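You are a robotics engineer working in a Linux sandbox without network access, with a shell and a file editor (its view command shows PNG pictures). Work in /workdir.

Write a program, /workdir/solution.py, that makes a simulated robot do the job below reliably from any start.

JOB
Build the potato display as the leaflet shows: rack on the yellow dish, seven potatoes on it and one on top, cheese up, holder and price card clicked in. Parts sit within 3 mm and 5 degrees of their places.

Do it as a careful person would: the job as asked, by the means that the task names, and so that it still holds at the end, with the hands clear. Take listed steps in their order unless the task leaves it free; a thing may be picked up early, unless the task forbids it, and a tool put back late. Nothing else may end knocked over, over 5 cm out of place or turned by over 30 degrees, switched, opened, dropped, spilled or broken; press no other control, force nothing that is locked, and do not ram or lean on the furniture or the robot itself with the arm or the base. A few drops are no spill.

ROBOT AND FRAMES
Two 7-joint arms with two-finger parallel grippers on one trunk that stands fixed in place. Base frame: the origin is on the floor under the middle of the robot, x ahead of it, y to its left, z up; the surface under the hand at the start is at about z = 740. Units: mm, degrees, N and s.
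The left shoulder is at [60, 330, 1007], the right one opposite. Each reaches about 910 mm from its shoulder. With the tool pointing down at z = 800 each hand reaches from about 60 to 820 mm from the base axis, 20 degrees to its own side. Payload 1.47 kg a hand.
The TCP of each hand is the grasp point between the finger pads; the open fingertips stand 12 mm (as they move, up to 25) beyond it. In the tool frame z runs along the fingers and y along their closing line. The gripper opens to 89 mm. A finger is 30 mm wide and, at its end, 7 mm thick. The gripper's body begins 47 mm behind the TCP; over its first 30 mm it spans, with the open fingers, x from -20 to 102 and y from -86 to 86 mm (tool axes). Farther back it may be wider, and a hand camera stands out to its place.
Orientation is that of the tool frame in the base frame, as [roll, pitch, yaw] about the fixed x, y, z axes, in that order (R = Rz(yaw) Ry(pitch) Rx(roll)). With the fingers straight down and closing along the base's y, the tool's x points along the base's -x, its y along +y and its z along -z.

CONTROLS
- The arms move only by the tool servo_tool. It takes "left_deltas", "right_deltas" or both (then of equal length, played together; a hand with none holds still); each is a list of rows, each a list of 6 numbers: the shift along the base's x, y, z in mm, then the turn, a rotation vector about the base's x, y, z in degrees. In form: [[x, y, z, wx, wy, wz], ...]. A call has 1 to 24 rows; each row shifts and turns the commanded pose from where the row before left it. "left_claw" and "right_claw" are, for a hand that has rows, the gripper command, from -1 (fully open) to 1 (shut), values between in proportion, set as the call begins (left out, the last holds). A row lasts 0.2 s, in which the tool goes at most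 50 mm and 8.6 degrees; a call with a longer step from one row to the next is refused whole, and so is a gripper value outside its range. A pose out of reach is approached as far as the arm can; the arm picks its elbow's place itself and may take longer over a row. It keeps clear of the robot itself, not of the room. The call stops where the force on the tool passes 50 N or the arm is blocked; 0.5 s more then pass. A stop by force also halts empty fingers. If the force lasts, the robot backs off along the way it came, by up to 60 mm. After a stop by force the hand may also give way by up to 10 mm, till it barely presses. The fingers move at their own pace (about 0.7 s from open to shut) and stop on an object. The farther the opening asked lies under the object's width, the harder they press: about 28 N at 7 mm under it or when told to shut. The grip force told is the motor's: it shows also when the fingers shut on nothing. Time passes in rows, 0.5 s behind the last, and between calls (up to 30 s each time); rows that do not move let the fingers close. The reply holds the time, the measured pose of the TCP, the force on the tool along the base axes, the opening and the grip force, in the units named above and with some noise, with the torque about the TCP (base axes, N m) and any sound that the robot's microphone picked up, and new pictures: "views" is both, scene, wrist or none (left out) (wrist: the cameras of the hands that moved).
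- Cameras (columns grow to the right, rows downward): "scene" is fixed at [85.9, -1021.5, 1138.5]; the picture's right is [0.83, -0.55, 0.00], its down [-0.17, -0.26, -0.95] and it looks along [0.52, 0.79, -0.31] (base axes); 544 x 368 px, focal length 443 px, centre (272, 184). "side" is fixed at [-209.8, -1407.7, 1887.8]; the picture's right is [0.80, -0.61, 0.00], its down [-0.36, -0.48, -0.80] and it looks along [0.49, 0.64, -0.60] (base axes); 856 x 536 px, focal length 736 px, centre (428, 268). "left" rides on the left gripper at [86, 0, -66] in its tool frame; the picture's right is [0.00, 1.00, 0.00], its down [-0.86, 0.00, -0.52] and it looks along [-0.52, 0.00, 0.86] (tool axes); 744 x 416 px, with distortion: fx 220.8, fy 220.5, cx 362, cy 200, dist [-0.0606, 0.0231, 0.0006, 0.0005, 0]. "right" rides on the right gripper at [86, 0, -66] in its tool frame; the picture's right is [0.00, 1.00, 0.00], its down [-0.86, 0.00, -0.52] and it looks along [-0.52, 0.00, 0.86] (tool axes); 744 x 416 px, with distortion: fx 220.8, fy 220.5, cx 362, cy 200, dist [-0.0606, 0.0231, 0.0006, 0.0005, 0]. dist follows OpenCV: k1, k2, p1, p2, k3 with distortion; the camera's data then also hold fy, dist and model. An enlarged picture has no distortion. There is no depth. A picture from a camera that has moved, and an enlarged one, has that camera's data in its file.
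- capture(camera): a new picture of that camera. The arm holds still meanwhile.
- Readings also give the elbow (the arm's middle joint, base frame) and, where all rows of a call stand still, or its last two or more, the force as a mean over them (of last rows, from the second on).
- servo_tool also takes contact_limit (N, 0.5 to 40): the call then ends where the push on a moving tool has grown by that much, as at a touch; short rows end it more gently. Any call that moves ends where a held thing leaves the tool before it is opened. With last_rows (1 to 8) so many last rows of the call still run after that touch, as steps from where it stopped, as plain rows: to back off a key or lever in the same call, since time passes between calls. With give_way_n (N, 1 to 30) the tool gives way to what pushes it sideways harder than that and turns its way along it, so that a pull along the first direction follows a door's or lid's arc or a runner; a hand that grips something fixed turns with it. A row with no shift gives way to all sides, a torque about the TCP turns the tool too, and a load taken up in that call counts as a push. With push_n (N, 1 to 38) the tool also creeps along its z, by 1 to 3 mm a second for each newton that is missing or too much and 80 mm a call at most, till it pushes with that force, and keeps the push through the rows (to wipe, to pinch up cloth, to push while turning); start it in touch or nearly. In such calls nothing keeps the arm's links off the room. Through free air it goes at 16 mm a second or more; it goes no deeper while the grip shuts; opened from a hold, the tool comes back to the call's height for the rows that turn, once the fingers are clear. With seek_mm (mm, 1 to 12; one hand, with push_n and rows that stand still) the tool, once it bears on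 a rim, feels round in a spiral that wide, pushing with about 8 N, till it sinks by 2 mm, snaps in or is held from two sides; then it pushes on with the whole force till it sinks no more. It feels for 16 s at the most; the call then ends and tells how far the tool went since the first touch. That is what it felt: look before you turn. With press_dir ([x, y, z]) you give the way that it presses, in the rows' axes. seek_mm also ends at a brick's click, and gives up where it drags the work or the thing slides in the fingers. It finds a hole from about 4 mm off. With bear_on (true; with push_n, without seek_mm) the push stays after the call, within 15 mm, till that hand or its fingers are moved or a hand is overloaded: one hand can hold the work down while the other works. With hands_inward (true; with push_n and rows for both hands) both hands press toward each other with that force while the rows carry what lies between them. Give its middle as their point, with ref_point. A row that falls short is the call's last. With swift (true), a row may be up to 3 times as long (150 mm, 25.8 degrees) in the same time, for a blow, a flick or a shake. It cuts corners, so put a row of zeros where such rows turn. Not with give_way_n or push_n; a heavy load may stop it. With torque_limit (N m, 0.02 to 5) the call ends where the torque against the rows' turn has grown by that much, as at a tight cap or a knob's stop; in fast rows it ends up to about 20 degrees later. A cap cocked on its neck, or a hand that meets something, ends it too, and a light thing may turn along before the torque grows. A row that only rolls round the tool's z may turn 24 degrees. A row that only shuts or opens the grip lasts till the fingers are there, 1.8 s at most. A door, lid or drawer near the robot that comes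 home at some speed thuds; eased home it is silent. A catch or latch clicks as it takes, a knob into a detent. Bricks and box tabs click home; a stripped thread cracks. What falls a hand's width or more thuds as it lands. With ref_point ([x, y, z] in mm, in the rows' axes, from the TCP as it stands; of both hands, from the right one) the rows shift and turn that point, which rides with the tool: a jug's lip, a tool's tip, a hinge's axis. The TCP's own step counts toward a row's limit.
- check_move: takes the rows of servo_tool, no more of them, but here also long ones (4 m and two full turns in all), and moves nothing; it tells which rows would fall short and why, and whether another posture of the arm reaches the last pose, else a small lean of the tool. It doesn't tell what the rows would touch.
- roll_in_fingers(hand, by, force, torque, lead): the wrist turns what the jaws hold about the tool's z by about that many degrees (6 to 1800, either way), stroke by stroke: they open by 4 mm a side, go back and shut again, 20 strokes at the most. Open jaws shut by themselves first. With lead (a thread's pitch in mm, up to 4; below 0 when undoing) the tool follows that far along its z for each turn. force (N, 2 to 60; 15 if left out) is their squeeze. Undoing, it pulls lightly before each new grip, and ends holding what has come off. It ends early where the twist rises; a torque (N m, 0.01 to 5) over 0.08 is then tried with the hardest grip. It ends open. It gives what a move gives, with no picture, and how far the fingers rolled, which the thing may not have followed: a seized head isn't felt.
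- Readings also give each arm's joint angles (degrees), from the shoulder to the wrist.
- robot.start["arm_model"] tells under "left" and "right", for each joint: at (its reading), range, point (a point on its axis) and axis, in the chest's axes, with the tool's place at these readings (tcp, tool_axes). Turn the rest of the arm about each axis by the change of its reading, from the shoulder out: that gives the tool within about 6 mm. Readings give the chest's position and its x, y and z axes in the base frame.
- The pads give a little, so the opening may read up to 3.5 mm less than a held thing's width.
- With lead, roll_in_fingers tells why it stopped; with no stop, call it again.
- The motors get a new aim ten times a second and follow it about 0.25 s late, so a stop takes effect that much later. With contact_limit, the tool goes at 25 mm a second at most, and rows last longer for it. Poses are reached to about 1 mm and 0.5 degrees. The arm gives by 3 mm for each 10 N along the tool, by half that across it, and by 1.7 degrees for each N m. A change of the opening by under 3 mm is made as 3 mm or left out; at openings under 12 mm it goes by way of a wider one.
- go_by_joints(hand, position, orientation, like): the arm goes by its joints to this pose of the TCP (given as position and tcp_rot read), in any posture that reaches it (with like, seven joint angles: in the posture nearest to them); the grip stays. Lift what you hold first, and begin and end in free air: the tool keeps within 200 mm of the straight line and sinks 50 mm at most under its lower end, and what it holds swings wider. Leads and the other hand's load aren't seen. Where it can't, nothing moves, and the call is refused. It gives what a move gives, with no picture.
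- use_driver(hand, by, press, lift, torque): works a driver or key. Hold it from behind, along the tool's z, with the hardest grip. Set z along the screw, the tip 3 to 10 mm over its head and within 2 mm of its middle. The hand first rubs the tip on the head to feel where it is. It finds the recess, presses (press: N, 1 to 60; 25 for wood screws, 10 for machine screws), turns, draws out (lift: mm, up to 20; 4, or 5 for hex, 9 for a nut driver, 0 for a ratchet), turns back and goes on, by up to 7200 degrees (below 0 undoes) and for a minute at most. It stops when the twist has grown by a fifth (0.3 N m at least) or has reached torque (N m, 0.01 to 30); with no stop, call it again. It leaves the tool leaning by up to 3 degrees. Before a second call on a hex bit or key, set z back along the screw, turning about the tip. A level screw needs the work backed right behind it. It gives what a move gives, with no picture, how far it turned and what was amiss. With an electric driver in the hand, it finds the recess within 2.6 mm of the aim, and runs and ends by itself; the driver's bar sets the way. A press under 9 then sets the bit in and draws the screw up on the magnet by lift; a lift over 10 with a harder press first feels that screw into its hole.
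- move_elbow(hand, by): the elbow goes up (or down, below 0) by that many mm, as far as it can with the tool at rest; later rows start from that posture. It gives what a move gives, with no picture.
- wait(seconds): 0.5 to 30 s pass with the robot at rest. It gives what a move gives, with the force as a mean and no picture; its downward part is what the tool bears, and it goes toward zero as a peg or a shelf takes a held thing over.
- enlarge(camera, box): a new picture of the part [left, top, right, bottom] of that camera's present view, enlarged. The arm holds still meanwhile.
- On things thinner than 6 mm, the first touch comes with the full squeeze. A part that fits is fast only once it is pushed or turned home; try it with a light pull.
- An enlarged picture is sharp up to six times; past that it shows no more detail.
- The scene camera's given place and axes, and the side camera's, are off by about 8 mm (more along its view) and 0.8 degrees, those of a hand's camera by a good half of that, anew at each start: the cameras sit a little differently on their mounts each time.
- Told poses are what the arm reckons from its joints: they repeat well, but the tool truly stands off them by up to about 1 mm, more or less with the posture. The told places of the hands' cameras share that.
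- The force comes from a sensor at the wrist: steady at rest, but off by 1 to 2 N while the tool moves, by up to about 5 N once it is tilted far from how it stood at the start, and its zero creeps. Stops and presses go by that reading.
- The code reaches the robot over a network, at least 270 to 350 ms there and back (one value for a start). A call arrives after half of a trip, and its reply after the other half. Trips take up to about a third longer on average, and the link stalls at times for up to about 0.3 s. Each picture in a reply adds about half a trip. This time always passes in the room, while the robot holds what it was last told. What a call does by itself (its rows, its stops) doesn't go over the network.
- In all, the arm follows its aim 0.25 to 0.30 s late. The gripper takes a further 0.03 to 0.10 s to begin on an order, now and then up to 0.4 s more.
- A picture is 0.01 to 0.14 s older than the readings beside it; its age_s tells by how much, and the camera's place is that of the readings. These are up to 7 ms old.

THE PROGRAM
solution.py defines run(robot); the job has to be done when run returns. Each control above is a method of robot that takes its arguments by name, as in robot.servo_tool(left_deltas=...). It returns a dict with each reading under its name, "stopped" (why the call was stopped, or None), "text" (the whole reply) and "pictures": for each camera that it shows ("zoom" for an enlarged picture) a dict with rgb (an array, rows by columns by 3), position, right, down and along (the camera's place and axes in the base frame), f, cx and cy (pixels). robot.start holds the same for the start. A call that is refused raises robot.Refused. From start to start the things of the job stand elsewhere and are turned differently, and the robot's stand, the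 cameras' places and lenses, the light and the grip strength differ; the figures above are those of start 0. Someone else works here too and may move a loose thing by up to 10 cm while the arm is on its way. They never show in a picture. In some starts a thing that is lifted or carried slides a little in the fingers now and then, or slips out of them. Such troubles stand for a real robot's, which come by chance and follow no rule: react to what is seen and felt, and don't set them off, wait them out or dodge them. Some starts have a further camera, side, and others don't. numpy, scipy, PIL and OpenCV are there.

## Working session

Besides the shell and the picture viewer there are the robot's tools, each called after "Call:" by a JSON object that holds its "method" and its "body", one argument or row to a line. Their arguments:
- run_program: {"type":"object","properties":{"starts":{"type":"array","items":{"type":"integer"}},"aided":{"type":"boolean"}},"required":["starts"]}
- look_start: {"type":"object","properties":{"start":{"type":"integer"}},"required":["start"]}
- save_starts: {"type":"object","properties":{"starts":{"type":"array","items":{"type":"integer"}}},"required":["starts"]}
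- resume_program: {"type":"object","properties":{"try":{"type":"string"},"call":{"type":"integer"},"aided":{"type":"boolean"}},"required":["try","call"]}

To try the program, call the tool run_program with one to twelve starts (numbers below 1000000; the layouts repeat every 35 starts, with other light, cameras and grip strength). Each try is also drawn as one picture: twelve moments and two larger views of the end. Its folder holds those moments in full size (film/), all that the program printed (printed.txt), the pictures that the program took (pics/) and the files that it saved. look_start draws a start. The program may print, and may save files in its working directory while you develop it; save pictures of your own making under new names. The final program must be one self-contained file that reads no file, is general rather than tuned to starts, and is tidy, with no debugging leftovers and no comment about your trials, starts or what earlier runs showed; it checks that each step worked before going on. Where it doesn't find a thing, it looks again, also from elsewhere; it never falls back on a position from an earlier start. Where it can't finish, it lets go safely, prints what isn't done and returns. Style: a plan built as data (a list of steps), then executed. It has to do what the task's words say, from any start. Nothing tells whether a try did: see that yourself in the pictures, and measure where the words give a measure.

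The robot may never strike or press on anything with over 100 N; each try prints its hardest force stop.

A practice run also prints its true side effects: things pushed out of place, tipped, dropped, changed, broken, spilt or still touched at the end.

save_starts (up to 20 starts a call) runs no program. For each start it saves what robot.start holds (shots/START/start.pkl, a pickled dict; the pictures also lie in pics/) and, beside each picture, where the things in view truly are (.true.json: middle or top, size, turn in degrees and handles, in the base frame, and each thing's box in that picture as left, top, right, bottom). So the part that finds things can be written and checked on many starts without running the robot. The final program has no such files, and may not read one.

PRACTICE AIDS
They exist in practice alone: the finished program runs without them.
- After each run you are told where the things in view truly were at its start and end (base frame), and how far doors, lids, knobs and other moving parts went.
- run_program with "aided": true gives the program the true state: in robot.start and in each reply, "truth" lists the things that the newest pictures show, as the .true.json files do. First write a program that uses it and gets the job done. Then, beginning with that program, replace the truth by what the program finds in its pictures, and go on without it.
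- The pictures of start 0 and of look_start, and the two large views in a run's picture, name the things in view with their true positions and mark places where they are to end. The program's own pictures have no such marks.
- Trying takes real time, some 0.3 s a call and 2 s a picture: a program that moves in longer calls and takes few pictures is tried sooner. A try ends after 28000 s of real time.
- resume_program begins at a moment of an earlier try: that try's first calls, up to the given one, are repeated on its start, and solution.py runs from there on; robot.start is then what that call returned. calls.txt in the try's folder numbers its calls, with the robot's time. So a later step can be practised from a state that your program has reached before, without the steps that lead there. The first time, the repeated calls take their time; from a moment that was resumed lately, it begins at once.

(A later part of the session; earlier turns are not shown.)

```bash
cd /workdir/dev; sed -n 1,430p p6_job.py
```

```text
# ---------------------------------------------------------------- the job

class Job:
    """What is known of the table, and for each step of the plan a way to do it and a way to check it."""

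    def __init__(self, robot):
        self.left, self.right = Hand(robot, 'left'), Hand(robot, 'right')
        self.height = 935
        self.dish = self.rack = self.rack_in_dish = self.block = self.holder = self.found = None
        self.dish_home = self.block_home = self.table_edge = None
        self.tray, self.rack_trim = None, np.zeros(2)
        self.calibrated, self.begun, self.filled = set(), set(), set()
        self.clutter, self.missed, self.fallen = [], [], {}
        self.attempt = 0

    def close_enough(self, pose, place, shift, angle):
        """Whether a part sits on its place; the bounds widen a little with each attempt."""
        slack = 1 + 0.2 * min(self.attempt, 4)
        return pose is not None and apart(pose, place) < shift * slack and angle_between(pose, place) < angle * slack

    def park(self, hand):
        if apart(hand.aim, PARKING[hand.name]) > 5:
            hand.travel(PARKING[hand.name], self.height, width=None if hand.holds else OPEN)
        if hand.twist > 35 and not hand.holds:
            with contextlib.suppress(hand.robot.Refused):
                hand.swing(hand.pose)

    def make_ready(self, hand):
        """Gets the other hand out of the way, and this arm out of a twisted posture."""
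        self.park(self.left if hand is self.right else self.right)
        if hand.twist > 70 and not hand.holds:
            self.park(hand)

    # ---- looking for things

    def candidates(self, known, spot, farthest, nearest=330):
        """Where a thing was last seen, and then where wide pictures from several viewpoints suggest that it is."""
        def in_bounds(x, y):
            return x > nearest and y < self.tray[1, 3] and norm((x, y) - self.right.shoulder[:2]) < farthest

        if known is not None:
            yield known
        for eye, tilt in VIEWPOINTS:
            self.make_ready(self.right)
            self.right.travel(self.right.eye_at(eye, 0, tilt), self.height)
            poses = [pose for pose in spot(self.right.picture()) if in_bounds(*pose[:2, 3])]
            yield from [pose for k, pose in enumerate(poses) if all(apart(pose, other) > 30 for other in poses[:k])][:2]

    def overhead(self, pose, height, half):
        self.make_ready(self.right)
        self.right.travel(self.right.eye_over(pose[:3, 3], height), self.height)
        return self.right.close_up(pose[:3, 3], half)

    def find_dish(self):
        """Measures the dish from above and returns the picture."""
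        for guess in self.candidates(self.dish, spot_dish, 790):
            for _ in range(3):
                view = self.overhead(guess, 310, 165)
                dish = see_dish(view, guess)
                if dish is None:
                    break
                if apart(dish, guess) < 12:
                    self.dish = dish
                    return view
                guess = dish
        raise Trouble('the dish is not to be seen')

    def find_rack_on_dish(self):
        """The rack as it lies on the dish, or None."""
        view, rack = self.find_dish(), None
        if self.rack_in_dish is not None:
            rack = see_rack(view, nearby(self.dish @ self.rack_in_dish, x=(4, 2), y=(4, 2)), count_cells=False)
        if rack is None:
            rack = see_rack(view, nearby(self.dish @ RACK_SEAT, x=(12, 2), y=(12, 2), yaw=(6, 1.5)))
        if rack is None or rack[2, 3] < RIM_Z - 15:
            return None
        self.rack, self.rack_in_dish = rack, inv(self.dish) @ rack
        return rack

    def confirm_rack(self, view, free=AXES, model=RACK):
        """Measures the rack again in a picture; it must not have moved."""
        rack = see_rack(view, nearby(self.rack, x=(4, 2), y=(4, 2)), free, False, model)
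        need(rack is not None and apart(rack, self.rack) < 3 and angle_between(rack, self.rack) < 2.5, 'the rack is not where it was')
        self.rack = rack

    def find_loose_rack(self):
        """The rack on the table or, if it has been taken up before, askew on the dish."""
        for height in (RACK_Z, RIM_Z + 4) if 'rack' in self.begun else (RACK_Z,):
            for guess in self.candidates(None, lambda view: spot_rack(view, height), 790):
                rack = see_lying_rack(self.overhead(guess, 330, 185), guess)
                if rack is not None:
                    self.table_edge = self.table_edge or rack[1, 3] - 140
                    return rack
        raise Trouble('the rack is not to be seen')

    def find_block(self):
        """Measures the block from above and returns the picture."""
        for guess in self.candidates(self.block, spot_block, 990):
            self.make_ready(self.right)
            self.right.travel(self.right.in_reach(self.right.eye_at(apply(guess, (0, -120, 360)), 0, 30)), self.height)
            view = self.right.close_up(shifted(guess, z=35)[:3, 3], 135)
            block = see_block(view, guess)
            if block is not None:
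                self.block = block
                return view
        raise Trouble('the block is not to be seen')

    def potato_near(self, hand, guess, radius=30):
        return see_potato(hand.close_up(guess[:3, 3], radius + 20), any_way_up(guess), radius)[0]

    def near_leaflet(self, points):
        """Whether any of the points comes near the leaflet that leans behind the tray."""
        return (points[:, 0] - self.tray[0, 3] - 0.35 * (points[:, 2] - 827)).max() > 180

    def fallen_potato(self, hand, blob):
        """The ways that a yellow thing may lie: on its side if its cheese shows from any side, else face down."""
        for facing in hand.bearing(blob) + np.array([150, 90, 30, -30, -90, -150]):
            poses = [hand.eye_on(blob[:3, 3], 270, facing, tilt) for tilt in (-8, 0, 10, 20)]
            poses = [pose for pose in poses if hand.stretch(pose) < REACH and not self.near_leaflet(apply(pose, CAMERA_CORNERS))]
            if poses:
                hand.travel(poses[0], poses[0][2, 3])
                guesses = (tipped(blob, tilt, facing + np.arange(-45, 46, 15)) for tilt in (74, 90, 50))
                potato = see_potato(hand.close_up(blob[:3, 3] - (0, 0, 15), 50), guesses, 25)[0]
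                if potato is not None:
                    return [potato]
        hand.travel(hand.eye_over(blob[:3, 3], 230), self.height)
        return see_face_down(hand.close_up(blob[:3, 3] - (0, 0, 28), 60), blob)

    def misses(self, pose):
        """How often the fingers have failed to take a potato there."""
        return sum(apart(pose, other) < 25 for other in self.missed)

    def neighbours(self, hand, blob, blobs):
        """What lies round a yellow thing; those close by are measured, or else taken to fill a circle."""
        others = []
        for other in (other for other in blobs if other is not blob):
            seen = self.potato_near(hand, other) if apart(other, blob) < 80 else other
            others += [seen] if seen is not None and tilt_of(seen) < 15 else [other, other @ level(0, 0, 0, 90)]
        return others

    def spare_among(self, hand, blobs):
        """The potatoes among yellow things, the easy ones first, each with what lies round it."""
        def bother(blob):
            return self.misses(blob), sum(apart(other, blob) < 80 for other in blobs), norm(blob[:3, 3] - self.right.shoulder)

        doubtful = []
        for blob in sorted(blobs, key=bother):
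            potato = self.potato_near(hand, blob)
            if potato is None or not stands(potato):
                doubtful.append(blob)
            elif potato[2, 3] < blob[2, 3] + 45:
                yield potato, self.neighbours(hand, blob, blobs)
        for blob in doubtful:
            hand = min(self.left, self.right, key=lambda hand: hand.stretch(blob @ tool((0, 0, 0), 0)))
            self.make_ready(hand)
            ways = self.fallen_potato(hand, blob)
            others = self.neighbours(hand, blob, blobs) if ways else []
            yield from ((potato, others) for potato in ways)

    def yellow_things(self, hand, eye, tilt):
        """What may be potatoes beside the dish, as seen from one viewpoint."""
        self.make_ready(hand)
        hand.travel(hand.eye_at(eye, 0, tilt), self.height, width=OPEN)
        return [blob for blob in spot_potatoes(hand.picture(), POTATO_Z)
                if norm(blob[:2, 3] - eye[:2]) < 380 and not self.behind_dish(blob, eye)
                and (self.block is None or apart(blob, self.block) > 135)]

    def behind_dish(self, blob, eye):
        """Whether the line of sight to a yellow thing meets the dish or what lies on it."""
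        if self.dish is None:
            return False
        part = (RIM_Z + 45 - blob[2, 3]) / (eye[2] - blob[2, 3])
        return beyond_rim(self.dish, line(blob[:3, 3], blob[:3, 3] + part * (eye - blob[:3, 3]), 4)).min() < 5

    def tray_known(self):
        return self.tray is not None

    def look_for_tray(self):
        blobs = self.yellow_things(self.left, LOOKOUTS[self.attempt % len(LOOKOUTS)], 31)
        self.tray = need(find_tray([blob for blob in blobs if 300 < blob[0, 3] < 790]), 'the potatoes are not to be seen')

    def loose_potatoes(self):
        """Potatoes beside the dish, from one viewpoint after another."""
        def in_bounds(blob):
            x, y = blob[:2, 3] - self.tray[:2, 3]
            return -345 < x < 170 and -560 < y < 220

        views = [(self.left, apply(self.tray, eye), 18) for eye in TRAY_VIEWS] + [(self.right, *view) for view in VIEWPOINTS]
        for count, (hand, eye, tilt) in enumerate(views):
            blobs = list(filter(in_bounds, self.yellow_things(hand, eye, tilt)))
            self.clutter = blobs + (self.clutter if count else [])
            yield from self.spare_among(hand, blobs)

    def stray_potatoes(self):
        """Potatoes on the rack that fill no place, beginning with one that has just missed its own."""
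        seated = [self.place(other) for other in self.filled]
        if self.found is not None:
            yield self.found, seated
        blobs = [blob for blob in spot_potatoes(self.find_dish(), self.place('middle')[2, 3])
                 if beyond_rim(self.dish, blob[:3, 3]) < 0 and all(apart(blob, place) > 30 for place in seated)]
        for potato, others in self.spare_among(self.right, blobs):
            yield potato, others + seated

    # ---- the cameras

    def camera_known(self, name):
        return name in self.calibrated

    def calibrate(self, name):
        """Finds how a hand's camera sits on its mount by looking at one potato from five sides."""
        potato = need(next((potato for potato, _ in self.loose_potatoes() if tilt_of(potato) < 10), None), 'no potato is to be seen')
        hand = self.left if name == 'left' else self.right
        self.make_ready(hand)
        potato, sightings = upright(potato, POTATO_Z), []
        for facing, tilt, distance, side in CALIBRATION_VIEWS:
            pose = hand.eye_on(potato[:3, 3], distance, hand.bearing(potato) / 2 + facing, tilt) @ level(0, side, 0)
            if hand.stretch(pose) < REACH:
                hand.travel(pose, 900 if sightings else self.height)
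                view = hand.close_up(potato[:3, 3], 55)
                seen, points, pixels = see_potato(view, [any_way_round(potato)], 35)
                if seen is not None:
                    potato = upright(seen, POTATO_Z)
                    sightings.append((view, points, pixels))
        need(len(sightings) >= 4, 'the potato was not seen from enough sides')
        mount, _, misfit = solve_mount(sightings, potato)
        need(misfit < 0.3, 'the pictures of the potato disagree')
        hand.mount = mount
        self.calibrated.add(name)

    # ---- the dish and the rack

    def card_tilts(self, rack):
        """The tilts of the hand with which it can bring the card to the holder of a rack."""
        seat = shifted(card_seat(rack), z=22)
        return [tilt for tilt in (25, 35, 45, 55) if self.right.stretch(card_grip(seat, tilt)) <= REACH + 3]

    def within_reach(self, dish):
        """Whether the right hand reaches every place of the display with the dish at a pose."""
        rack = dish @ RACK_SEAT
        hovers = [rack @ tool((x, y, z + 40), 0) for x, y, z in PLACES.values()]
        return bool(self.card_tilts(rack)) and all(self.right.stretch(hover) <= REACH + 8 for hover in hovers)

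    def dish_in_reach(self):
        self.find_dish()
        return self.within_reach(self.dish)

    def draw_dish(self):
        """Hooks two fingertips into the dish and draws it toward the robot."""
        hand, dish = self.right, self.dish
        self.dish_home = dish if self.dish_home is None else self.dish_home
        way = next((way for way in range(0, 200, 2) if self.within_reach(dish @ level(0, 3 - way, 0))), None)
        hook = dish @ tool((0, -90, -14), 90)
        hand.travel(shifted(hook, z=45), self.height, width=50)
        need(hand.push(hook, 5, 8), 'the fingers met the dish on their way in')
        need(hand.push(dish @ tool((0, -HOOK_REACH - need(way, 'the dish is too far off'), -14), 90), 5, 25), 'the dish sticks')
        self.dish = dish @ level(0, -way, 0)
        hand.go(self.dish @ tool((0, -90, -14), 90), step=10)
        hand.rise(self.height, width=OPEN)

    def rack_sits(self):
        self.found = self.find_rack_on_dish() if 'rack' in self.begun else None
        return self.close_enough(self.found, self.dish @ RACK_SEAT, 1.0, 1.0) and self.found[2, 3] < self.dish[2, 3] + 6.5

    def choose_tab(self, rack, seat):
        """The tab and the side to hold the rack by, so that the arm is at ease at both ends of the way."""
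        def strain(choice):
            grips = [shifted(tab_grip(pose, *choice), z=40) for pose in (rack, seat)]
            return sum(max(0, self.right.stretch(grip) - 600) * 3 + 0.05 * self.right.stretch(grip)
                       + max(0, self.right.wrist_turn(grip) - 130) for grip in grips)

        return sorted(itertools.product((1, -1), (1, -1)), key=strain)[self.attempt // 3 % 2]

    def set_rack(self):
        """Sets the rack on the dish; after a near miss the aim is trimmed by most of that miss."""
        hand, seat, self.rack_in_dish = self.right, self.dish @ RACK_SEAT, None
        if self.found is not None and apart(self.found, seat) < 3:
            self.rack_trim += 0.8 * (seat - self.found)[:2, 3]
        seat = shifted(seat, *self.rack_trim)
        if not hand.holds:
            rack = self.find_loose_rack() if self.found is None else self.found
            grip = tab_grip(rack, *self.choose_tab(rack, seat))
            hand.travel(shifted(grip, z=40), self.height, width=30)
            again = see_rack(hand.picture(), nearby(rack, x=(4, 2), y=(4, 2)), FLAT, count_cells=False)
            need(again is not None and apart(again, rack) < 3, 'the rack is not where it was')
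            need(hand.push(grip, 5, 8), 'the fingers met the rack on their way down')
            hand.take(rack, 0.8, 3.5, 'rack')
            self.begun.add('rack')
        centre = hand.load[:3, 3]
        near = apart(hand.source, seat) < 30 and angle_between(hand.source, seat) < 10
        height = hand.carrying_to(seat)[2, 3] + 32 if near else self.height
        hand.rise(height, step=20)
        hand.go(hand.under(hand.carrying_to(seat), height), step=30, spin=7, pivot=centre)
        hand.go(shifted(hand.carrying_to(seat), z=32), step=15, pivot=centre)
        for rise in (12, 3):
            view = hand.picture()
            need(dish_still_at(view, self.dish) or self.attempt > 2, 'the dish is not where it was')
            hand.seen_holding(see_rack(view, hand.slid((6, 1.5), (10, 1.25)), count_cells=False), 'rack')
            hand.settle(shifted(hand.carrying_to(seat), z=rise))
        hand.push(shifted(hand.carrying_to(seat), z=-1.5), 1, 6)
        hand.let_go(14)
        hand.rise(self.height, step=20)
        hand.let_go(OPEN)

    # ---- the potatoes

    def place(self, name):
        return upright(self.rack) @ level(*PLACES[name])

    def potato_sits(self, name):
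        self.found = None
        self.filled.discard(name)
        if name in self.begun and not self.right.holds:
            need(self.find_rack_on_dish(), 'the rack is not seen on the dish')
            potato = self.potato_near(self.right, self.place(name))
            if potato is not None and (name != 'top' or potato[2, 3] > self.place(name)[2, 3] - 15):
                self.found = potato
        if self.close_enough(self.found, self.place(name), 1.5, 2.5):
            self.filled.add(name)
        return name in self.filled

    def room_for(self, hand, pose, width, others):
        """Whether a hand reaches a pose from above and keeps clear of potatoes, dish, leaflet and pouches there."""
        plumb, half, beside_dish = tool(pose[:3, 3], facing_of(pose)), width / 2, pose[2, 3] < RIM_Z
        fingers = apply(plumb, [(x, side * (half + out), 0) for x in (-15, 0, 15) for side in (-1, 1) for out in (0, 9)])
        knuckles = apply(plumb, [(x, side * (half + 25), 0) for x in (-15, 15) for side in (-1, 1)])
        camera = apply(pose, CAMERA_CORNERS)
        balls = ([(*apply(other, (0, 0, -20)), 32) for other in others + list(map(self.place, self.filled))]
                 + [(*point, 0) for point in apply(self.dish, DISH[::4, :3])])
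        hemmed_in = beside_dish and (beyond_rim(self.dish, np.r_[knuckles, camera]).min() < 2 or self.near_leaflet(camera)
                                     or camera[:, 1].max() > self.tray[1, 3] + 215)
        return (hand.stretch(shifted(pose, z=45)) < REACH + (-15 if beside_dish else 10) and hand.wrist_turn(pose) < 160
                and clear_of(others, fingers) and hand.clearance(pose, np.array(balls)) > -12 and not hemmed_in)

    def take_potato(self, potato, grip):
        """Looks at a potato once more from just above it, and takes it."""
        hand, hold = grip.hand, tool((0, 0, 0), grip.spin, grip.tilt)
        self.make_ready(hand)
        hand.travel(shifted(stance(potato) @ hold, z=55), self.height, width=grip.width)
        if stands(potato) or (grip.spin == 0 and tilt_of(potato) < 120):
            seen = see_potato(hand.close_up(potato[:3, 3], 42), [leaning(potato)], 22)[0]
            need(seen is not None and apart(seen, potato) < 10, 'the potato is not where it was')
            potato = seen
        hand.settle(shifted(stance(potato) @ hold, z=25 if stands(potato) else 45))
        need(hand.push(stance(potato) @ hold, 5, 6), 'the fingers met something on their way down')
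        hand.take(potato, 47, grip.width - 7, 'potato')

    def free_spot(self, hand, potato, held_at, others):
        """A tool pose that sets a potato down, as upright as may be, where there is room and the right hand reaches."""
        def release(spot, facing):
            poses = (tool(spot, facing, tilt) for tilt in range(-10, 46 if tilt_of(potato) < 120 else 61, 5))
            return min(poses, key=lambda pose: tilt_of(pose @ load))

        load, facings = inv(held_at) @ potato, [0, 30, -30, 60, -60, 90, -90]
        if stands(potato):
            facings = facing_of(held_at) - wrap(yaw_of(potato), 180) + np.array([0, 180, 90, -90])
        others = others + [blob for blob in self.clutter if apart(blob, potato) > 30]
        spots = [spot for spot in apply(self.tray, [(x, y, POTATO_GRIP[2]) for x, y in FREE_SPOTS])
                 if all(norm(spot[:2] - other[:2, 3]) > 82 for other in others) and beyond_rim(self.dish, spot) > 75
                 and self.right.stretch(tool(spot + (0, 0, 45), 0)) < REACH - 20]
        poses = (release(spot, facing) for spot in spots for facing in facings)
        return next((pose for pose in poses if self.room_for(hand, pose, 80, others)), None)

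    def move_aside(self, hand, others):
        """Sets the potato in a hand down on a free spot."""
        pose = need(self.free_spot(hand, hand.source, hand.pose, others), 'there is no free spot')
        short = hand.source[2, 3] < RIM_Z and apart(pose, hand.aim) < 260 and stands(hand.source)
        hand.travel(shifted(pose, z=55), 860 if short else self.height - 20, step=30)
        hand.push(shifted(pose, z=-16), 5, 3)
        need(hand.holds, 'the potato has left the fingers')
        if hand.pose[2, 3] > pose[2, 3] + 10:
            return self.move_aside(hand, others + [level(*pose[:3, 3])])
        hand.let_go(hand.load_width + 12)
        hand.go(shifted(hand.aim, z=45), step=15)

    def goes_straight_on(self, potato, grip):
        """Whether a grip holds a potato so that it can be set on the rack."""
        return grip.hand is self.right and grip.spin % 180 == 0 and grip.tilt == 0 and tilt_of(potato) < 15

    def grips_for(self, potato, others):
        """The grips that there is room for and that lead on, less those that have failed twice."""
        def serves(grip):
            pose = stance(potato) @ tool((0, 0, 0), grip.spin, grip.tilt)
            return self.room_for(grip.hand, pose, grip.width, others) and (
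                self.goes_straight_on(potato, grip) or self.free_spot(grip.hand, potato, pose, others) is not None)

        return itertools.islice(filter(serves, potato_grips(potato, self.left, self.right)), self.misses(potato) // 2, None)

    def fetch_potato(self, name):
        """Takes a potato across its width in the right hand; one that cannot be taken so is first moved aside."""
        for _ in range(10):
            strays = self.stray_potatoes() if name in self.begun else []
            choices = ((potato, others, grip) for potato, others in itertools.chain(strays, self.loose_potatoes())
                       for grip in self.grips_for(potato, others))
            potato, others, grip = need(next(choices, None), 'no potato is to be had')
            self.found = None
            self.missed.append(potato)
            self.take_potato(potato, grip)
            self.missed.pop()
            if self.goes_straight_on(potato, grip):
                return
            self.move_aside(grip.hand, others)
        raise Trouble('no potato comes to lie where the right hand can take it')

    def set_potato(self, name):
        """Carries a potato over its place, measures it and the rack there, and sets it down."""
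        hand = self.right
        if not hand.holds:
            self.fetch_potato(name)
        self.begun.add(name)
        hand.travel(shifted(hand.carrying_to(self.place(name)), z=45), self.height - 20, step=30)
        need(hand.holds, 'the potato has left the fingers')
        self.confirm_rack(hand.picture())
        expected = hand.pose @ hand.load
        hand.seen_holding(see_potato(hand.close_up(expected[:3, 3], 38), [leaning(expected)], 14)[0], 'potato')
        need(hand.push(shifted(hand.carrying_to(self.place(name)), z=10), 5, 4), 'something lies in the potato\'s way')
        hand.settle(shifted(hand.carrying_to(self.place(name)), z=4))
        hand.push(shifted(hand.carrying_to(self.place(name)), z=-1.5), 1.5, 3)
        hand.let_go(62)
        hand.go(shifted(hand.aim, z=45), step=15)

    # ---- the block

    def card_tilt(self, card):
        """The tilt that serves best for taking a card and for setting it in, and how far it stretches the arm to take it."""
        return min((self.right.stretch(shifted(card_grip(card, tilt), z=50)), tilt) for tilt in self.card_tilts(self.rack) or [55])[::-1]

    def handy(self, block, margin=0):
        """Whether the right hand reaches holder and card with the block at a pose."""
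```

```bash
cd /workdir/dev; sed -n 430,851p p6_job.py; cat p7_plan.py
```

```text
        """Whether the right hand reaches holder and card with the block at a pose."""
        holder = shifted(stem_grip(block @ HOLDER_STAND, 30), z=50)
        return max(self.card_tilt(block @ CARD_STAND)[1], self.right.stretch(holder)) <= REACH - margin

    def block_in_reach(self):
        self.found = self.find_block()
        return self.handy(self.block, 0 if self.block_home is None else -4)

    def take_holder(self, holder, tilt):
        """Takes the standing holder by its stem, after a last look at it."""
        hand = self.right
        grip = stem_grip(holder, tilt)
        hand.travel(holder @ level(0, -32, 12) @ inv(holder) @ grip, self.height, width=44)
        guesses = nearby(holder, x=(9, 1.5), y=(9, 1.5))
        view = hand.picture()
        seen = see_outline([(view, holder_model(view, holder, 26), lightness)], guesses, FLAT, least=0.4)
        need(seen is not None and apart(seen, holder) < 6, 'the holder is not where it was')
        need(hand.push(grip, 5, 8), 'the fingers met something on their way to the holder')
        hand.take(holder, 9, 14, 'holder')

    def leave_holder(self):
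        """Lets go of the stem and backs out from under the bar."""
        hand = self.right
        away = upright(hand.aim @ hand.load)[:3, :3] @ (0, -28, 14)
        hand.let_go(36)
        hand.go(shifted(hand.aim, *away), step=10)
        hand.rise(self.height, step=25)
        hand.let_go(OPEN)

    def display(self):
        """Balls that cover what stands up from the rack."""
        potatoes = [(x, y, z - 18, 32) for x, y, z in map(PLACES.get, self.filled)]
        balls = np.array(RACK_BALLS + potatoes + (SIGN_BALLS if 'holder' in self.begun else []))
        return np.c_[apply(self.rack, balls[:, :3]), balls[:, 3]]

    def right_bound(self):
        """How far to the right the table is known to go, by where the rack and the block have lain."""
        return min(self.table_edge, apply(self.block, BLOCK_ENDS)[:, 1].min())

    def draw_block(self):
        """Draws the block nearer by the holder's stem, in two pulls where the first needs a flat hand."""
        hand, block, display, edge = self.right, self.block, self.display(), self.right_bound()
        grip = inv(block) @ hand.easiest([stem_grip(block @ HOLDER_STAND, tilt) for tilt in (30, 45, 60)], REACH - 10)

        def room_at(pose):
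            return min(beyond_rim(self.dish, apply(pose, BLOCK_AND_HAND[:, :3])).min(),
                       apply(pose, BLOCK_ENDS)[:, 1].min() - edge + 40,
                       hand.clearance(pose @ level(0, -28, 0) @ grip, display) + 15)

        goals = (plan_draw(block, lambda pose: self.handy(pose, margin), room_at) for margin in (24, 10))
        way = arc(block, need(next((goal for goal in goals if goal is not None), None), 'there is no room to draw the block'), 8)
        if tilt_of(grip) < 145:
            near = [hand.stretch(stem_grip(pose @ HOLDER_STAND, 30)) < 590 for pose in way] + [True]
            way = way[:near.index(True) + 1]
        self.take_holder(need(see_standing_holder(self.found, block), 'the holder is not seen in the block'), 180 - tilt_of(grip))
        self.block_home = block if self.block_home is None else self.block_home
        grip = inv(block) @ hand.aim
        moved = hand.follow([pose @ grip for pose in way], contact_limit=15)
        self.block = upright(hand.aim @ inv(grip), BLOCK_Z)
        self.leave_holder()
        need(moved, 'the block sticks')

    def shove(self, way, width):
        """Pushes a thing with two fingertips that bear on its near side."""
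        hand = self.right
        hand.travel(shifted(way[0], z=45), self.height, width=width)
        need(hand.push(way[0], 5, 6), 'the fingers met something on their way down')
        hand.follow(way[1:], contact_limit=30)
        hand.go(shifted(hand.aim, *turn('z', facing_of(hand.aim)) @ (-15, 0, 10)), step=10)
        hand.rise(self.height, width=OPEN)

    def block_back(self):
        if self.block_home is None:
            return True
        self.find_block()
        return apart(self.block, self.block_home) < 35 + 2 * self.attempt and angle_between(self.block, self.block_home) < 20

    def return_block(self):
        """Shoves the block as near to its home as lets the hand stay well clear of the display."""
        def way_to(home):
            return plan_shove(self.right, self.block, home, (0, -40, -6), (10, 20, 30, 40, 50))

        def cost(home):
            room = min(self.right.clearance(pose, self.display()) for pose in way_to(home))
            return apart(home, self.block_home) + angle_between(home, self.block_home) + 4 * max(0, 45 - room)

        home = min(nearby(self.block_home, x=(18, 18), y=(18, 18), yaw=(12, 6)), key=cost)
        aside, ahead, _ = apply(inv(self.block), home[:3, 3])
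        if ahead > abs(aside) / 2:
            self.shove(way_to(home), OPEN)
        else:
            self.drag([self.block[:3, 3]], (home - self.block)[:3, 3], wrap(yaw_of(home) - yaw_of(self.block)))
        self.block = home

    def dish_back(self):
        return self.dish_home is None or (self.find_dish() and apart(self.dish, self.dish_home) < 35)

    def return_dish(self):
        self.shove(plan_shove(self.right, self.dish, self.dish_home, (0, -DISH_HALF - 16, -6), (30,)), 60)
        self.dish = self.dish_home

    # ---- the holder and the card

    def click_in(self, line_up, depth, force, name):
        """Lines what is held up over its mouth by the cameras and pushes it home, till it snaps or withstands a pull."""
        hand = self.right
        hand.heard_snap = False
        for attempt in range(4):
            goal = hand.carrying_to(line_up(depth))
            if hand.push(shifted(goal, z=-5), 1.5, force) and not hand.heard_snap and hand.read('contact_force')[2] < 3:
                hand.push(shifted(goal, z=-14), 1.5, force)
            if attempt > 0 and not hand.heard_snap and hand.pose[2, 3] > goal[2, 3] + 4 and hand.holds:
                hand.send([[0] * 6] * 2, push_n=force, seek_mm=4, press_dir=[0, 0, -1])
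                hand.aim = hand.pose
            if hand.heard_snap or (hand.pose[2, 3] < goal[2, 3] + 4 and hand.is_fast()):
                self.begun.add(name)
                return
            need(hand.holds, f'the {name} has left the fingers')
            hand.go(shifted(hand.aim, z=goal[2, 3] + depth + 9 - hand.aim[2, 3]), step=5)
        raise Trouble(f'the {name} does not click in')

    def holder_seat(self):
        return upright(self.rack) @ HOLDER_SEAT

    def holder_sits(self):
        if 'holder' not in self.begun or self.right.holds:
            return False
        need(self.find_rack_on_dish(), 'the rack is not seen on the dish')
        seat = self.holder_seat()
        for height in (170, 240):
            self.holder = see_set_holder(self.overhead(seat @ level(0, 0, 125), height, 60), seat)
            if self.holder is not None:
                break
        return self.close_enough(self.holder, seat, 4, 4) and self.holder[2, 3] < seat[2, 3] + 3

    def line_up_holder(self, depth):
        """Measures the holder in the fingers where its grey tip shows against a potato, and brings it over the socket."""
        hand = self.right
        for _ in range(3):
            hand.go(hand.carrying_to(self.place('back right') @ level(0, 6, 18)), step=15)
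            expected = hand.pose @ hand.load
            wide, close = hand.picture(), hand.close_up(expected[:3, 3], 30)
            looks = [(wide, bar_model(wide, expected), blackness), (close, tip_model(close, expected), greyness)]
            hand.seen_holding(see_outline(looks, hand.slid((6, 1.5), (10, 1)), AXES, least=0.4), 'holder')
            hand.go(shifted(hand.carrying_to(self.holder_seat()), z=58), step=15)
            hand.settle(shifted(hand.carrying_to(self.holder_seat()), z=depth + 6))
            wide, expected = hand.picture(), hand.pose @ hand.load
            self.confirm_rack(wide, FLAT, RACK_REAR)
            again = see_outline([(wide, bar_model(wide, expected), blackness)], hand.slid((6, 1.5), (0, 1)), ('y', 'z'), least=0.4)
            if again is not None and norm(again[:3, 3] - expected[:3, 3]) < 1.3:
                break
            hand.go(shifted(hand.aim, z=28), step=15)
        return self.holder_seat()

    def set_holder(self):
        """Takes the holder from the block, or from where it has fallen, and clicks it into the rack."""
        hand = self.right
        if not hand.holds:
            need(self.find_rack_on_dish(), 'the rack is not seen on the dish')
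            standing = see_standing_holder(self.find_block(), self.block)
            if standing is None:
                self.pick_up_holder()
            else:
                self.take_holder(standing, 30)
            hand.go(shifted(hand.aim, z=35), step=8)
        over = hand.carrying_to(self.place('back right'))
        hand.travel(shifted(over, z=25), over[2, 3] + 44, step=30)
        self.click_in(self.line_up_holder, SOCKET[2], 16, 'holder')
        self.height = 990
        self.leave_holder()

    def watch_sign(self):
        """A picture of the holder's bar and the card from the left hand."""
        bar = apply(self.holder, (0, 0, 150))
        toward = self.left.bearing(self.holder) + 12
        eyes = [self.left.eye_at(bar - turn('z', toward) @ (back, 0, -130), toward + 188, -15) for back in range(280, 540, 20)]
        pose = self.left.easiest(eyes, REACH - 30)
        if apart(self.left.aim, pose) > 10:
            self.left.travel(pose, self.height)
        return self.left.close_up(bar, 75)

    def bar_in(self, view, box):
        """The holder as the left hand sees it."""
        look = view, holder_model(view, self.holder, 95, box), lightness
        return need(see_outline([look], nearby(self.holder, x=(6, 1.5), z=(6, 1.5)), UPRIGHT, least=0.4),
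                    'the holder is not where it was')

    def line_up_card(self, depth):
        """Measures the card against the bar in one picture, so that what the left arm is off drops out."""
        hand, seat = self.right, self.holder @ CARD_SEAT
        for _ in range(4):
            hand.pause()
            view = self.watch_sign()
            bar = self.bar_in(view, BAR)
            card = see_card_at_bar(view, bar, hand.slid((10, 2), (12, 1.5)), (0, 55))
            hand.seen_holding(None if card is None else self.holder @ inv(bar) @ card, 'card')
            hover = shifted(hand.carrying_to(seat), z=depth + 15)
            lined_up = apart(hand.pose @ hand.load, seat) < 0.6 and angle_between(hand.pose, hover) < 0.8
            hand.settle(hover)
            if lined_up:
                break
        return seat

    def card_sits(self):
        if 'card' not in self.begun or self.right.holds:
            return False
        view = self.watch_sign()
        bar = self.bar_in(view, BAR_FRONT)
        seat = bar @ CARD_SEAT
        card = see_card_at_bar(view, bar, nearby(seat, x=(4, 2), z=(12, 2)), (18, 71))
        return self.close_enough(card, seat, 2.5, 3) and card[2, 3] < seat[2, 3] + 2

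    def take_card(self, card):
        """Lifts the card out of its slot, after a last look at the block."""
        hand = self.right
        grip = card_grip(card, self.card_tilt(card)[0])
        hand.travel(shifted(grip, z=35), self.height, width=24)
        view = hand.picture()
        edges = block_model(view, self.block)
        block = see_outline([(view, edges[edges[:, 0] < 0], woodiness)], nearby(self.block, x=(9, 3), y=(9, 3)), FLAT, 3, 0.3)
        need(block is not None and apart(block, self.block) < 8, 'the block is not where it was')
        hand.settle(shifted(grip, z=25))
        need(hand.push(grip, 5, 4), 'the fingers met the card on their way down')
        hand.take(card, 0.8, 3.5, 'card')
        hand.go(shifted(hand.aim, z=45), step=8)

    def set_card(self):
        """Takes the card from the block, or from where it has fallen, and clicks it into the holder."""
        hand = self.right
        if not hand.holds:
            standing = see_standing_card(self.find_block(), self.block)
            if (standing is None or tilt_of(standing) > 1) and self.find_fallen('card'):
                self.pick_up_card()
            else:
                self.take_card(need(standing, 'the card is not to be seen'))
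        above = shifted(self.holder @ CARD_SEAT, z=30)
        if apart(hand.aim @ hand.load, above) > 60:
            beside = hand.easiest([hand.carrying_to(above @ level(130, -back, 0)) for back in range(0, 121, 30)], REACH - 10)
            hand.rise(beside[2, 3], step=25)
            hand.go(beside, step=30)
        hand.go(hand.carrying_to(above), step=20)
        self.click_in(self.line_up_card, BAR[1][2] - CARD_SEAT[2, 3], 10, 'card')
        self.height = 1045
        hand.let_go(30)
        hand.go(shifted(hand.aim, *self.holder[:3, :3] @ (50, -5, 40)), step=15)
        hand.let_go(OPEN)

    # ---- a holder or card that has fallen

    def find_fallen(self, name):
        """Whether the holder or the card is found lying on the table; the search begins where it was last left."""
        def spot(view):
            poses = spot_holder(view) if name == 'holder' else spot_cards(view, self.block)
            return [pose for pose in poses if beyond_rim(self.dish, pose[:3, 3]) > 0 and pose[1, 3] > self.right_bound() - 160]

        see = see_lying_holder if name == 'holder' else see_lying_card
        for guess in self.candidates(self.fallen.get(name), spot, 920, 215):
            self.fallen[name] = see(self.overhead(guess, 330, 110), guess, self.block)
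            if self.fallen[name] is not None:
                self.block_home = self.block if self.block_home is None else self.block_home
                return True
        return False

    def room_on_table(self, pose):
        """How much room the right hand has with its fingertips down on the table; below zero where it cannot go."""
        hand, fingers = self.right, apply(pose, list(itertools.product((-15, 15), (-24, 0, 24), (25, 10))))
        block = np.c_[apply(self.block, np.array(BLOCK_BALLS)[:, :3]), np.array(BLOCK_BALLS)[:, 3]]
        return min(beyond_block(self.block, fingers).min(), hand.clearance(pose, np.r_[self.display(), block]),
                   REACH + 8 - hand.stretch(shifted(pose, z=20)), 160 - hand.wrist_turn(pose))

    def take_lying_holder(self, grip):
        """Lowers the open fingers astride the holder till they touch, and shuts them just above that."""
        hand = self.right
        hand.travel(hand.under(grip, grip[2, 3] + 40), self.height, width=32)
        hand.settle(hand.aim)
        need(not hand.push(shifted(grip, z=-6), 3, 3), 'the fingers do not find the table')
        hand.settle(shifted(hand.pose, z=0.8))
        lying = upright(self.fallen['holder'], TABLE_Z + 4 + hand.pose[2, 3] - grip[2, 3])
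        hand.take(lying @ HOLDER_LYING, 8, 19, 'holder')

    def pick_up_holder(self):
        """Takes a fallen holder by its neck; one that cannot be taken so is first laid where it can."""
        def room_at(lying):
            parts = apply(lying, [(-49, 0, 0), (49, 0, 0), (0, -123, 0)])
            grips = neck_grip(lying), hand.carrying_to(lying @ HOLDER_LYING)
            room = min(beyond_block(self.block, parts).min() - 10, beyond_rim(self.dish, parts).min() - 10,
                       parts[:, 1].min() - self.right_bound() + 40, *map(self.room_on_table, grips))
            return min(room, 20) - sum(0.05 * hand.wrist_turn(grip) + 0.1 * max(0, 380 - hand.stretch(grip)) for grip in grips)

        hand = self.right
        for _ in range(4):
            need(self.find_fallen('holder'), 'the holder is not to be seen')
            lying = self.fallen['holder']
            if tilt_of(lying) < 5 and lying[2, 3] < TABLE_Z + 12 and self.room_on_table(neck_grip(lying)) > 5:
                self.take_lying_holder(neck_grip(lying))
                hand.source = self.block @ HOLDER_STAND
                return
            grips = [grip for grip in lying_grips(lying) if self.room_on_table(grip) > -10]
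            need(len(grips) > 0, 'the holder has fallen out of reach')
            self.take_lying_holder(sorted(grips, key=lambda grip: -min(self.room_on_table(grip), 8))[self.attempt % len(grips)])
            goal = max((level(x, y, TABLE_Z + 5, yaw) for x, y in OPEN_GROUND for yaw in range(-240, 1, 20)), key=room_at)
            hand.travel(shifted(hand.carrying_to(goal @ HOLDER_LYING), z=30), 900, step=25)
            hand.push(shifted(hand.aim, z=-35), 3, 3)
            self.fallen['holder'] = goal
            hand.let_go(32)
            hand.withdraw(self.height)
        raise Trouble('the holder does not come to lie where it can be taken')

    def drag(self, spots, way, spin=0):
        """Presses two fingertips on the first spot within reach and drags what lies there, turning it where the arm allows."""
        def feasible(stroke):
            return all(hand.stretch(pose) < REACH + 8 and hand.clearance(pose, self.display()) > 0 for pose in stroke)

        hand = self.right
        facing = hand.bearing(level(*spots[0]))
        strokes = ((fingertips_on(spot, facing + aside - twirl / 2, tilt), fingertips_on(spot + way, facing + aside + twirl / 2, tilt))
                   for spot in spots for tilt, twirl in ((0, spin), (0, 0), (20, 0), (35, 0), (50, 0)) for aside in (0, -30, 30, -60))
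        start, end = need(next(filter(feasible, strokes), None), 'what is to be dragged lies out of reach')
        hand.travel(hand.under(start, start[2, 3] + 25), self.height, width=20)
        need(not hand.push(shifted(start, z=-10), 3, 3), 'the fingers find nothing to drag')
        end[2, 3] = hand.aim[2, 3]
        hand.follow(hand.path(end, 5, 4, (0, 0, 0)), push_n=8, press_dir=[0, 0, -1], contact_limit=20)
        hand.aim = hand.pose
        hand.withdraw(self.height)

    def drag_card(self, card, stop, spin):
        """Drags the card toward a stop; it follows most of the way and part of the turn."""
        way = (stop - card[:3, 3]) * (1, 1, 0)
        way *= min(1.1, 110 / norm(way))
        spots = [spot for radius in (16, 28) for spot in sorted(
            apply(card, ring((0, 0, 1), radius)), key=lambda spot: 0.002 * spot @ way - min(beyond_block(self.block, spot), 50))]
        self.drag(spots, way, np.clip(spin / 0.6, -90, 90))
        self.fallen['card'] = shifted(card, *0.8 * way)

    def free_card(self, card):
        """Drags the block from under a card that leans on it."""
        along, uphill = apply(inv(self.block), card[:3, 3])[0], -card[:3, 2] * (1, 1, 0) / norm(card[:2, 2])
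        self.drag(apply(self.block, [(x, 0, 0) for x in sorted(range(-100, 101, 10), key=abs) if abs(x - along) > 80]), 28 * uphill)
        self.block = shifted(self.block, *25 * uphill)
        self.find_block()

    def pinch_card(self, card, tilt, edge):
        """Takes a card that juts over the table's front edge by its faces, with a level hand."""
        hand, card = self.right, upright(card, TABLE_Z + 2) @ CARD_LYING
        grip = card_grip(card, tilt)
        foremost = apply(inv(edge) @ grip, [(15, 0, 25), (-15, 0, 25)])[:, 0].max()
        grip = shifted(grip, *edge[:3, 0] * min(0, -3 - foremost))
        upper, lower = edge @ tool((100, 0, 260), -90), grip @ level(0, 0, -30)
        hand.travel(upper, self.height, width=24)
        posture = list(hand.read('joint angles'))
        try:
            hand.swing(shifted(lower, z=200), LEVEL_POSTURE)
            hand.go(lower, step=15)
            hand.settle(lower)
            need(hand.push(grip, 4, 4), 'the fingers met something on their way to the card')
            hand.take(card, 0.8, 3.5, 'card')
            hand.source = self.block @ CARD_STAND
        finally:
            hand.withdraw(TABLE_Z + 200)
            hand.swing(upper, posture)

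    def pick_up_card(self):
        """Drags a fallen card to the table's front edge, turning it on the way, and takes it there."""
        def room_at(points):
            return np.min([beyond_block(self.block, points) - 62, beyond_rim(self.dish, points) - 100,
                           points[:, 1] - rightmost, 865 - norm(points[:, :2] - hand.shoulder[:2], axis=1)], 0)

        hand, tilt = self.right, min(self.card_tilts(self.rack), default=55)
        hand.travel(hand.eye_at(EDGE_VIEW, 0, 0), self.height, width=OPEN)
        edge = need(see_table_edge(hand.picture()), 'the table\'s edge is not to be seen')
        rightmost = min(edge[1, 3], self.right_bound()) - 20
        for _ in range(25):
            card = self.fallen['card']
            x, y, _ = apply(inv(edge), card[:3, 3])
            spin = wrap(yaw_of(edge) + 120 - tilt - yaw_of(card))
            if tilt_of(card) > 10 and beyond_block(self.block, card[:3, 3]) < 55:
                self.free_card(card)
            elif x > 160 or abs(y) > 20 or abs(spin) > (15 if x < 60 else 8):
                lane, corners = apply(edge, (210 if x < 140 else 100, 0, 0)), apply(self.block, ROUND_BLOCK)
                self.drag_card(card, plan_route(upright(card, TABLE_Z)[:3, 3], lane, corners, room_at), spin)
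            elif x > 14:
                self.drag_card(card, apply(edge, (max(10, x / 4), 0, 0)), spin)
            else:
                return self.pinch_card(card, tilt, edge)
            need(self.find_fallen('card'), 'the card is not to be seen')
        raise Trouble('the card does not come to the table\'s edge')

    # ---- ending a step

    def hands_clear(self):
        return all(not hand.holds and apart(hand.aim, PARKING[hand.name]) < 5 for hand in (self.left, self.right))

    def clear_hands(self):
        self.recover()
        self.park(self.left)
        self.park(self.right)

    def put_back(self, hand):
        """Sets what a hand holds down where it was taken; what is fast stays where it is."""
        if not hand.is_fast():
            source = hand.carrying_to(hand.source)
            hand.travel(hand.under(source, source[2, 3] + 40), self.height)
            hand.push(shifted(source, z=-1), 3, 5)
            need(hand.pose[2, 3] < source[2, 3] + 5, 'something is in the way')
        hand.let_go(hand.load_width + 14)

    def recover(self, for_good=False):
        """Puts what is held back and raises both hands; for good, what cannot be put back is set down where it is."""
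        for hand in (self.left, self.right):
            hand.pause()
            hand.aim = hand.pose
            if hand.holds:
                with contextlib.suppress(Trouble):
                    self.put_back(hand)
            if hand.holds and for_good:
                hand.push(shifted(hand.aim, z=TABLE_Z + 25 - hand.aim[2, 3]), 5, 3)
                hand.let_go(hand.load_width + 14)
            if not hand.holds and (hand.load is not None or hand.read('width') < 10):
                hand.let_go(hand.read('width') + 20)
            hand.withdraw(self.height)
            if not hand.holds:
                hand.let_go(OPEN)


# ---------------------------------------------------------------- the plan

Step = collections.namedtuple('Step', 'name check action details tidying', defaults=((), False))

LOWER_PLACES = [name for name in PLACES if name != 'top']
PLAN = [
    Step('potatoes found', Job.tray_known, Job.look_for_tray),
    *(Step(f'{name} camera calibrated', Job.camera_known, Job.calibrate, (name,)) for name in ('left', 'right')),
    Step('dish within reach', Job.dish_in_reach, Job.draw_dish),
    Step('rack on the dish', Job.rack_sits, Job.set_rack),
    Step('block within reach', Job.block_in_reach, Job.draw_block),
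    *(Step(f'{name} potato on the rack', Job.potato_sits, Job.set_potato, (name,)) for name in LOWER_PLACES),
    *(Step(f'{name} potato still in place', Job.potato_sits, Job.set_potato, (name,)) for name in LOWER_PLACES[:-1]),
    Step('potato on top', Job.potato_sits, Job.set_potato, ('top',)),
    Step('block still within reach', Job.block_in_reach, Job.draw_block),
    Step('holder clicked in', Job.holder_sits, Job.set_holder),
    Step('price card clicked in', Job.card_sits, Job.set_card),
    Step('block back in its place', Job.block_back, Job.return_block, tidying=True),
    Step('dish back in its place', Job.dish_back, Job.return_dish, tidying=True),
    Step('hands clear', Job.hands_clear, Job.clear_hands, tidying=True),
]


def carry_out(job, step, troubles):
    """Acts and checks until a step has worked or its attempts are spent."""
    for attempt in range(ATTEMPTS + 1):
        job.attempt = max(0, attempt - 1)
        try:
            if step.check(job, *step.details):
                return True
            if attempt < ATTEMPTS:
                step.action(job, *step.details)
        except troubles as trouble:
            print(f'{step.name}: {trouble}')
            with contextlib.suppress(*troubles):
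                job.recover()
    with contextlib.suppress(*troubles):
        job.recover(for_good=True)
    return False


def run(robot):
    job, troubles, undone = Job(robot), (Trouble, robot.Refused, ValueError, cv2.error), []
    for step in PLAN:
        if (undone and not step.tidying) or not carry_out(job, step, troubles):
            undone.append(step.name)
    print('Not done: ' + '; '.join(undone) if undone else 'The potato display is built.')
```

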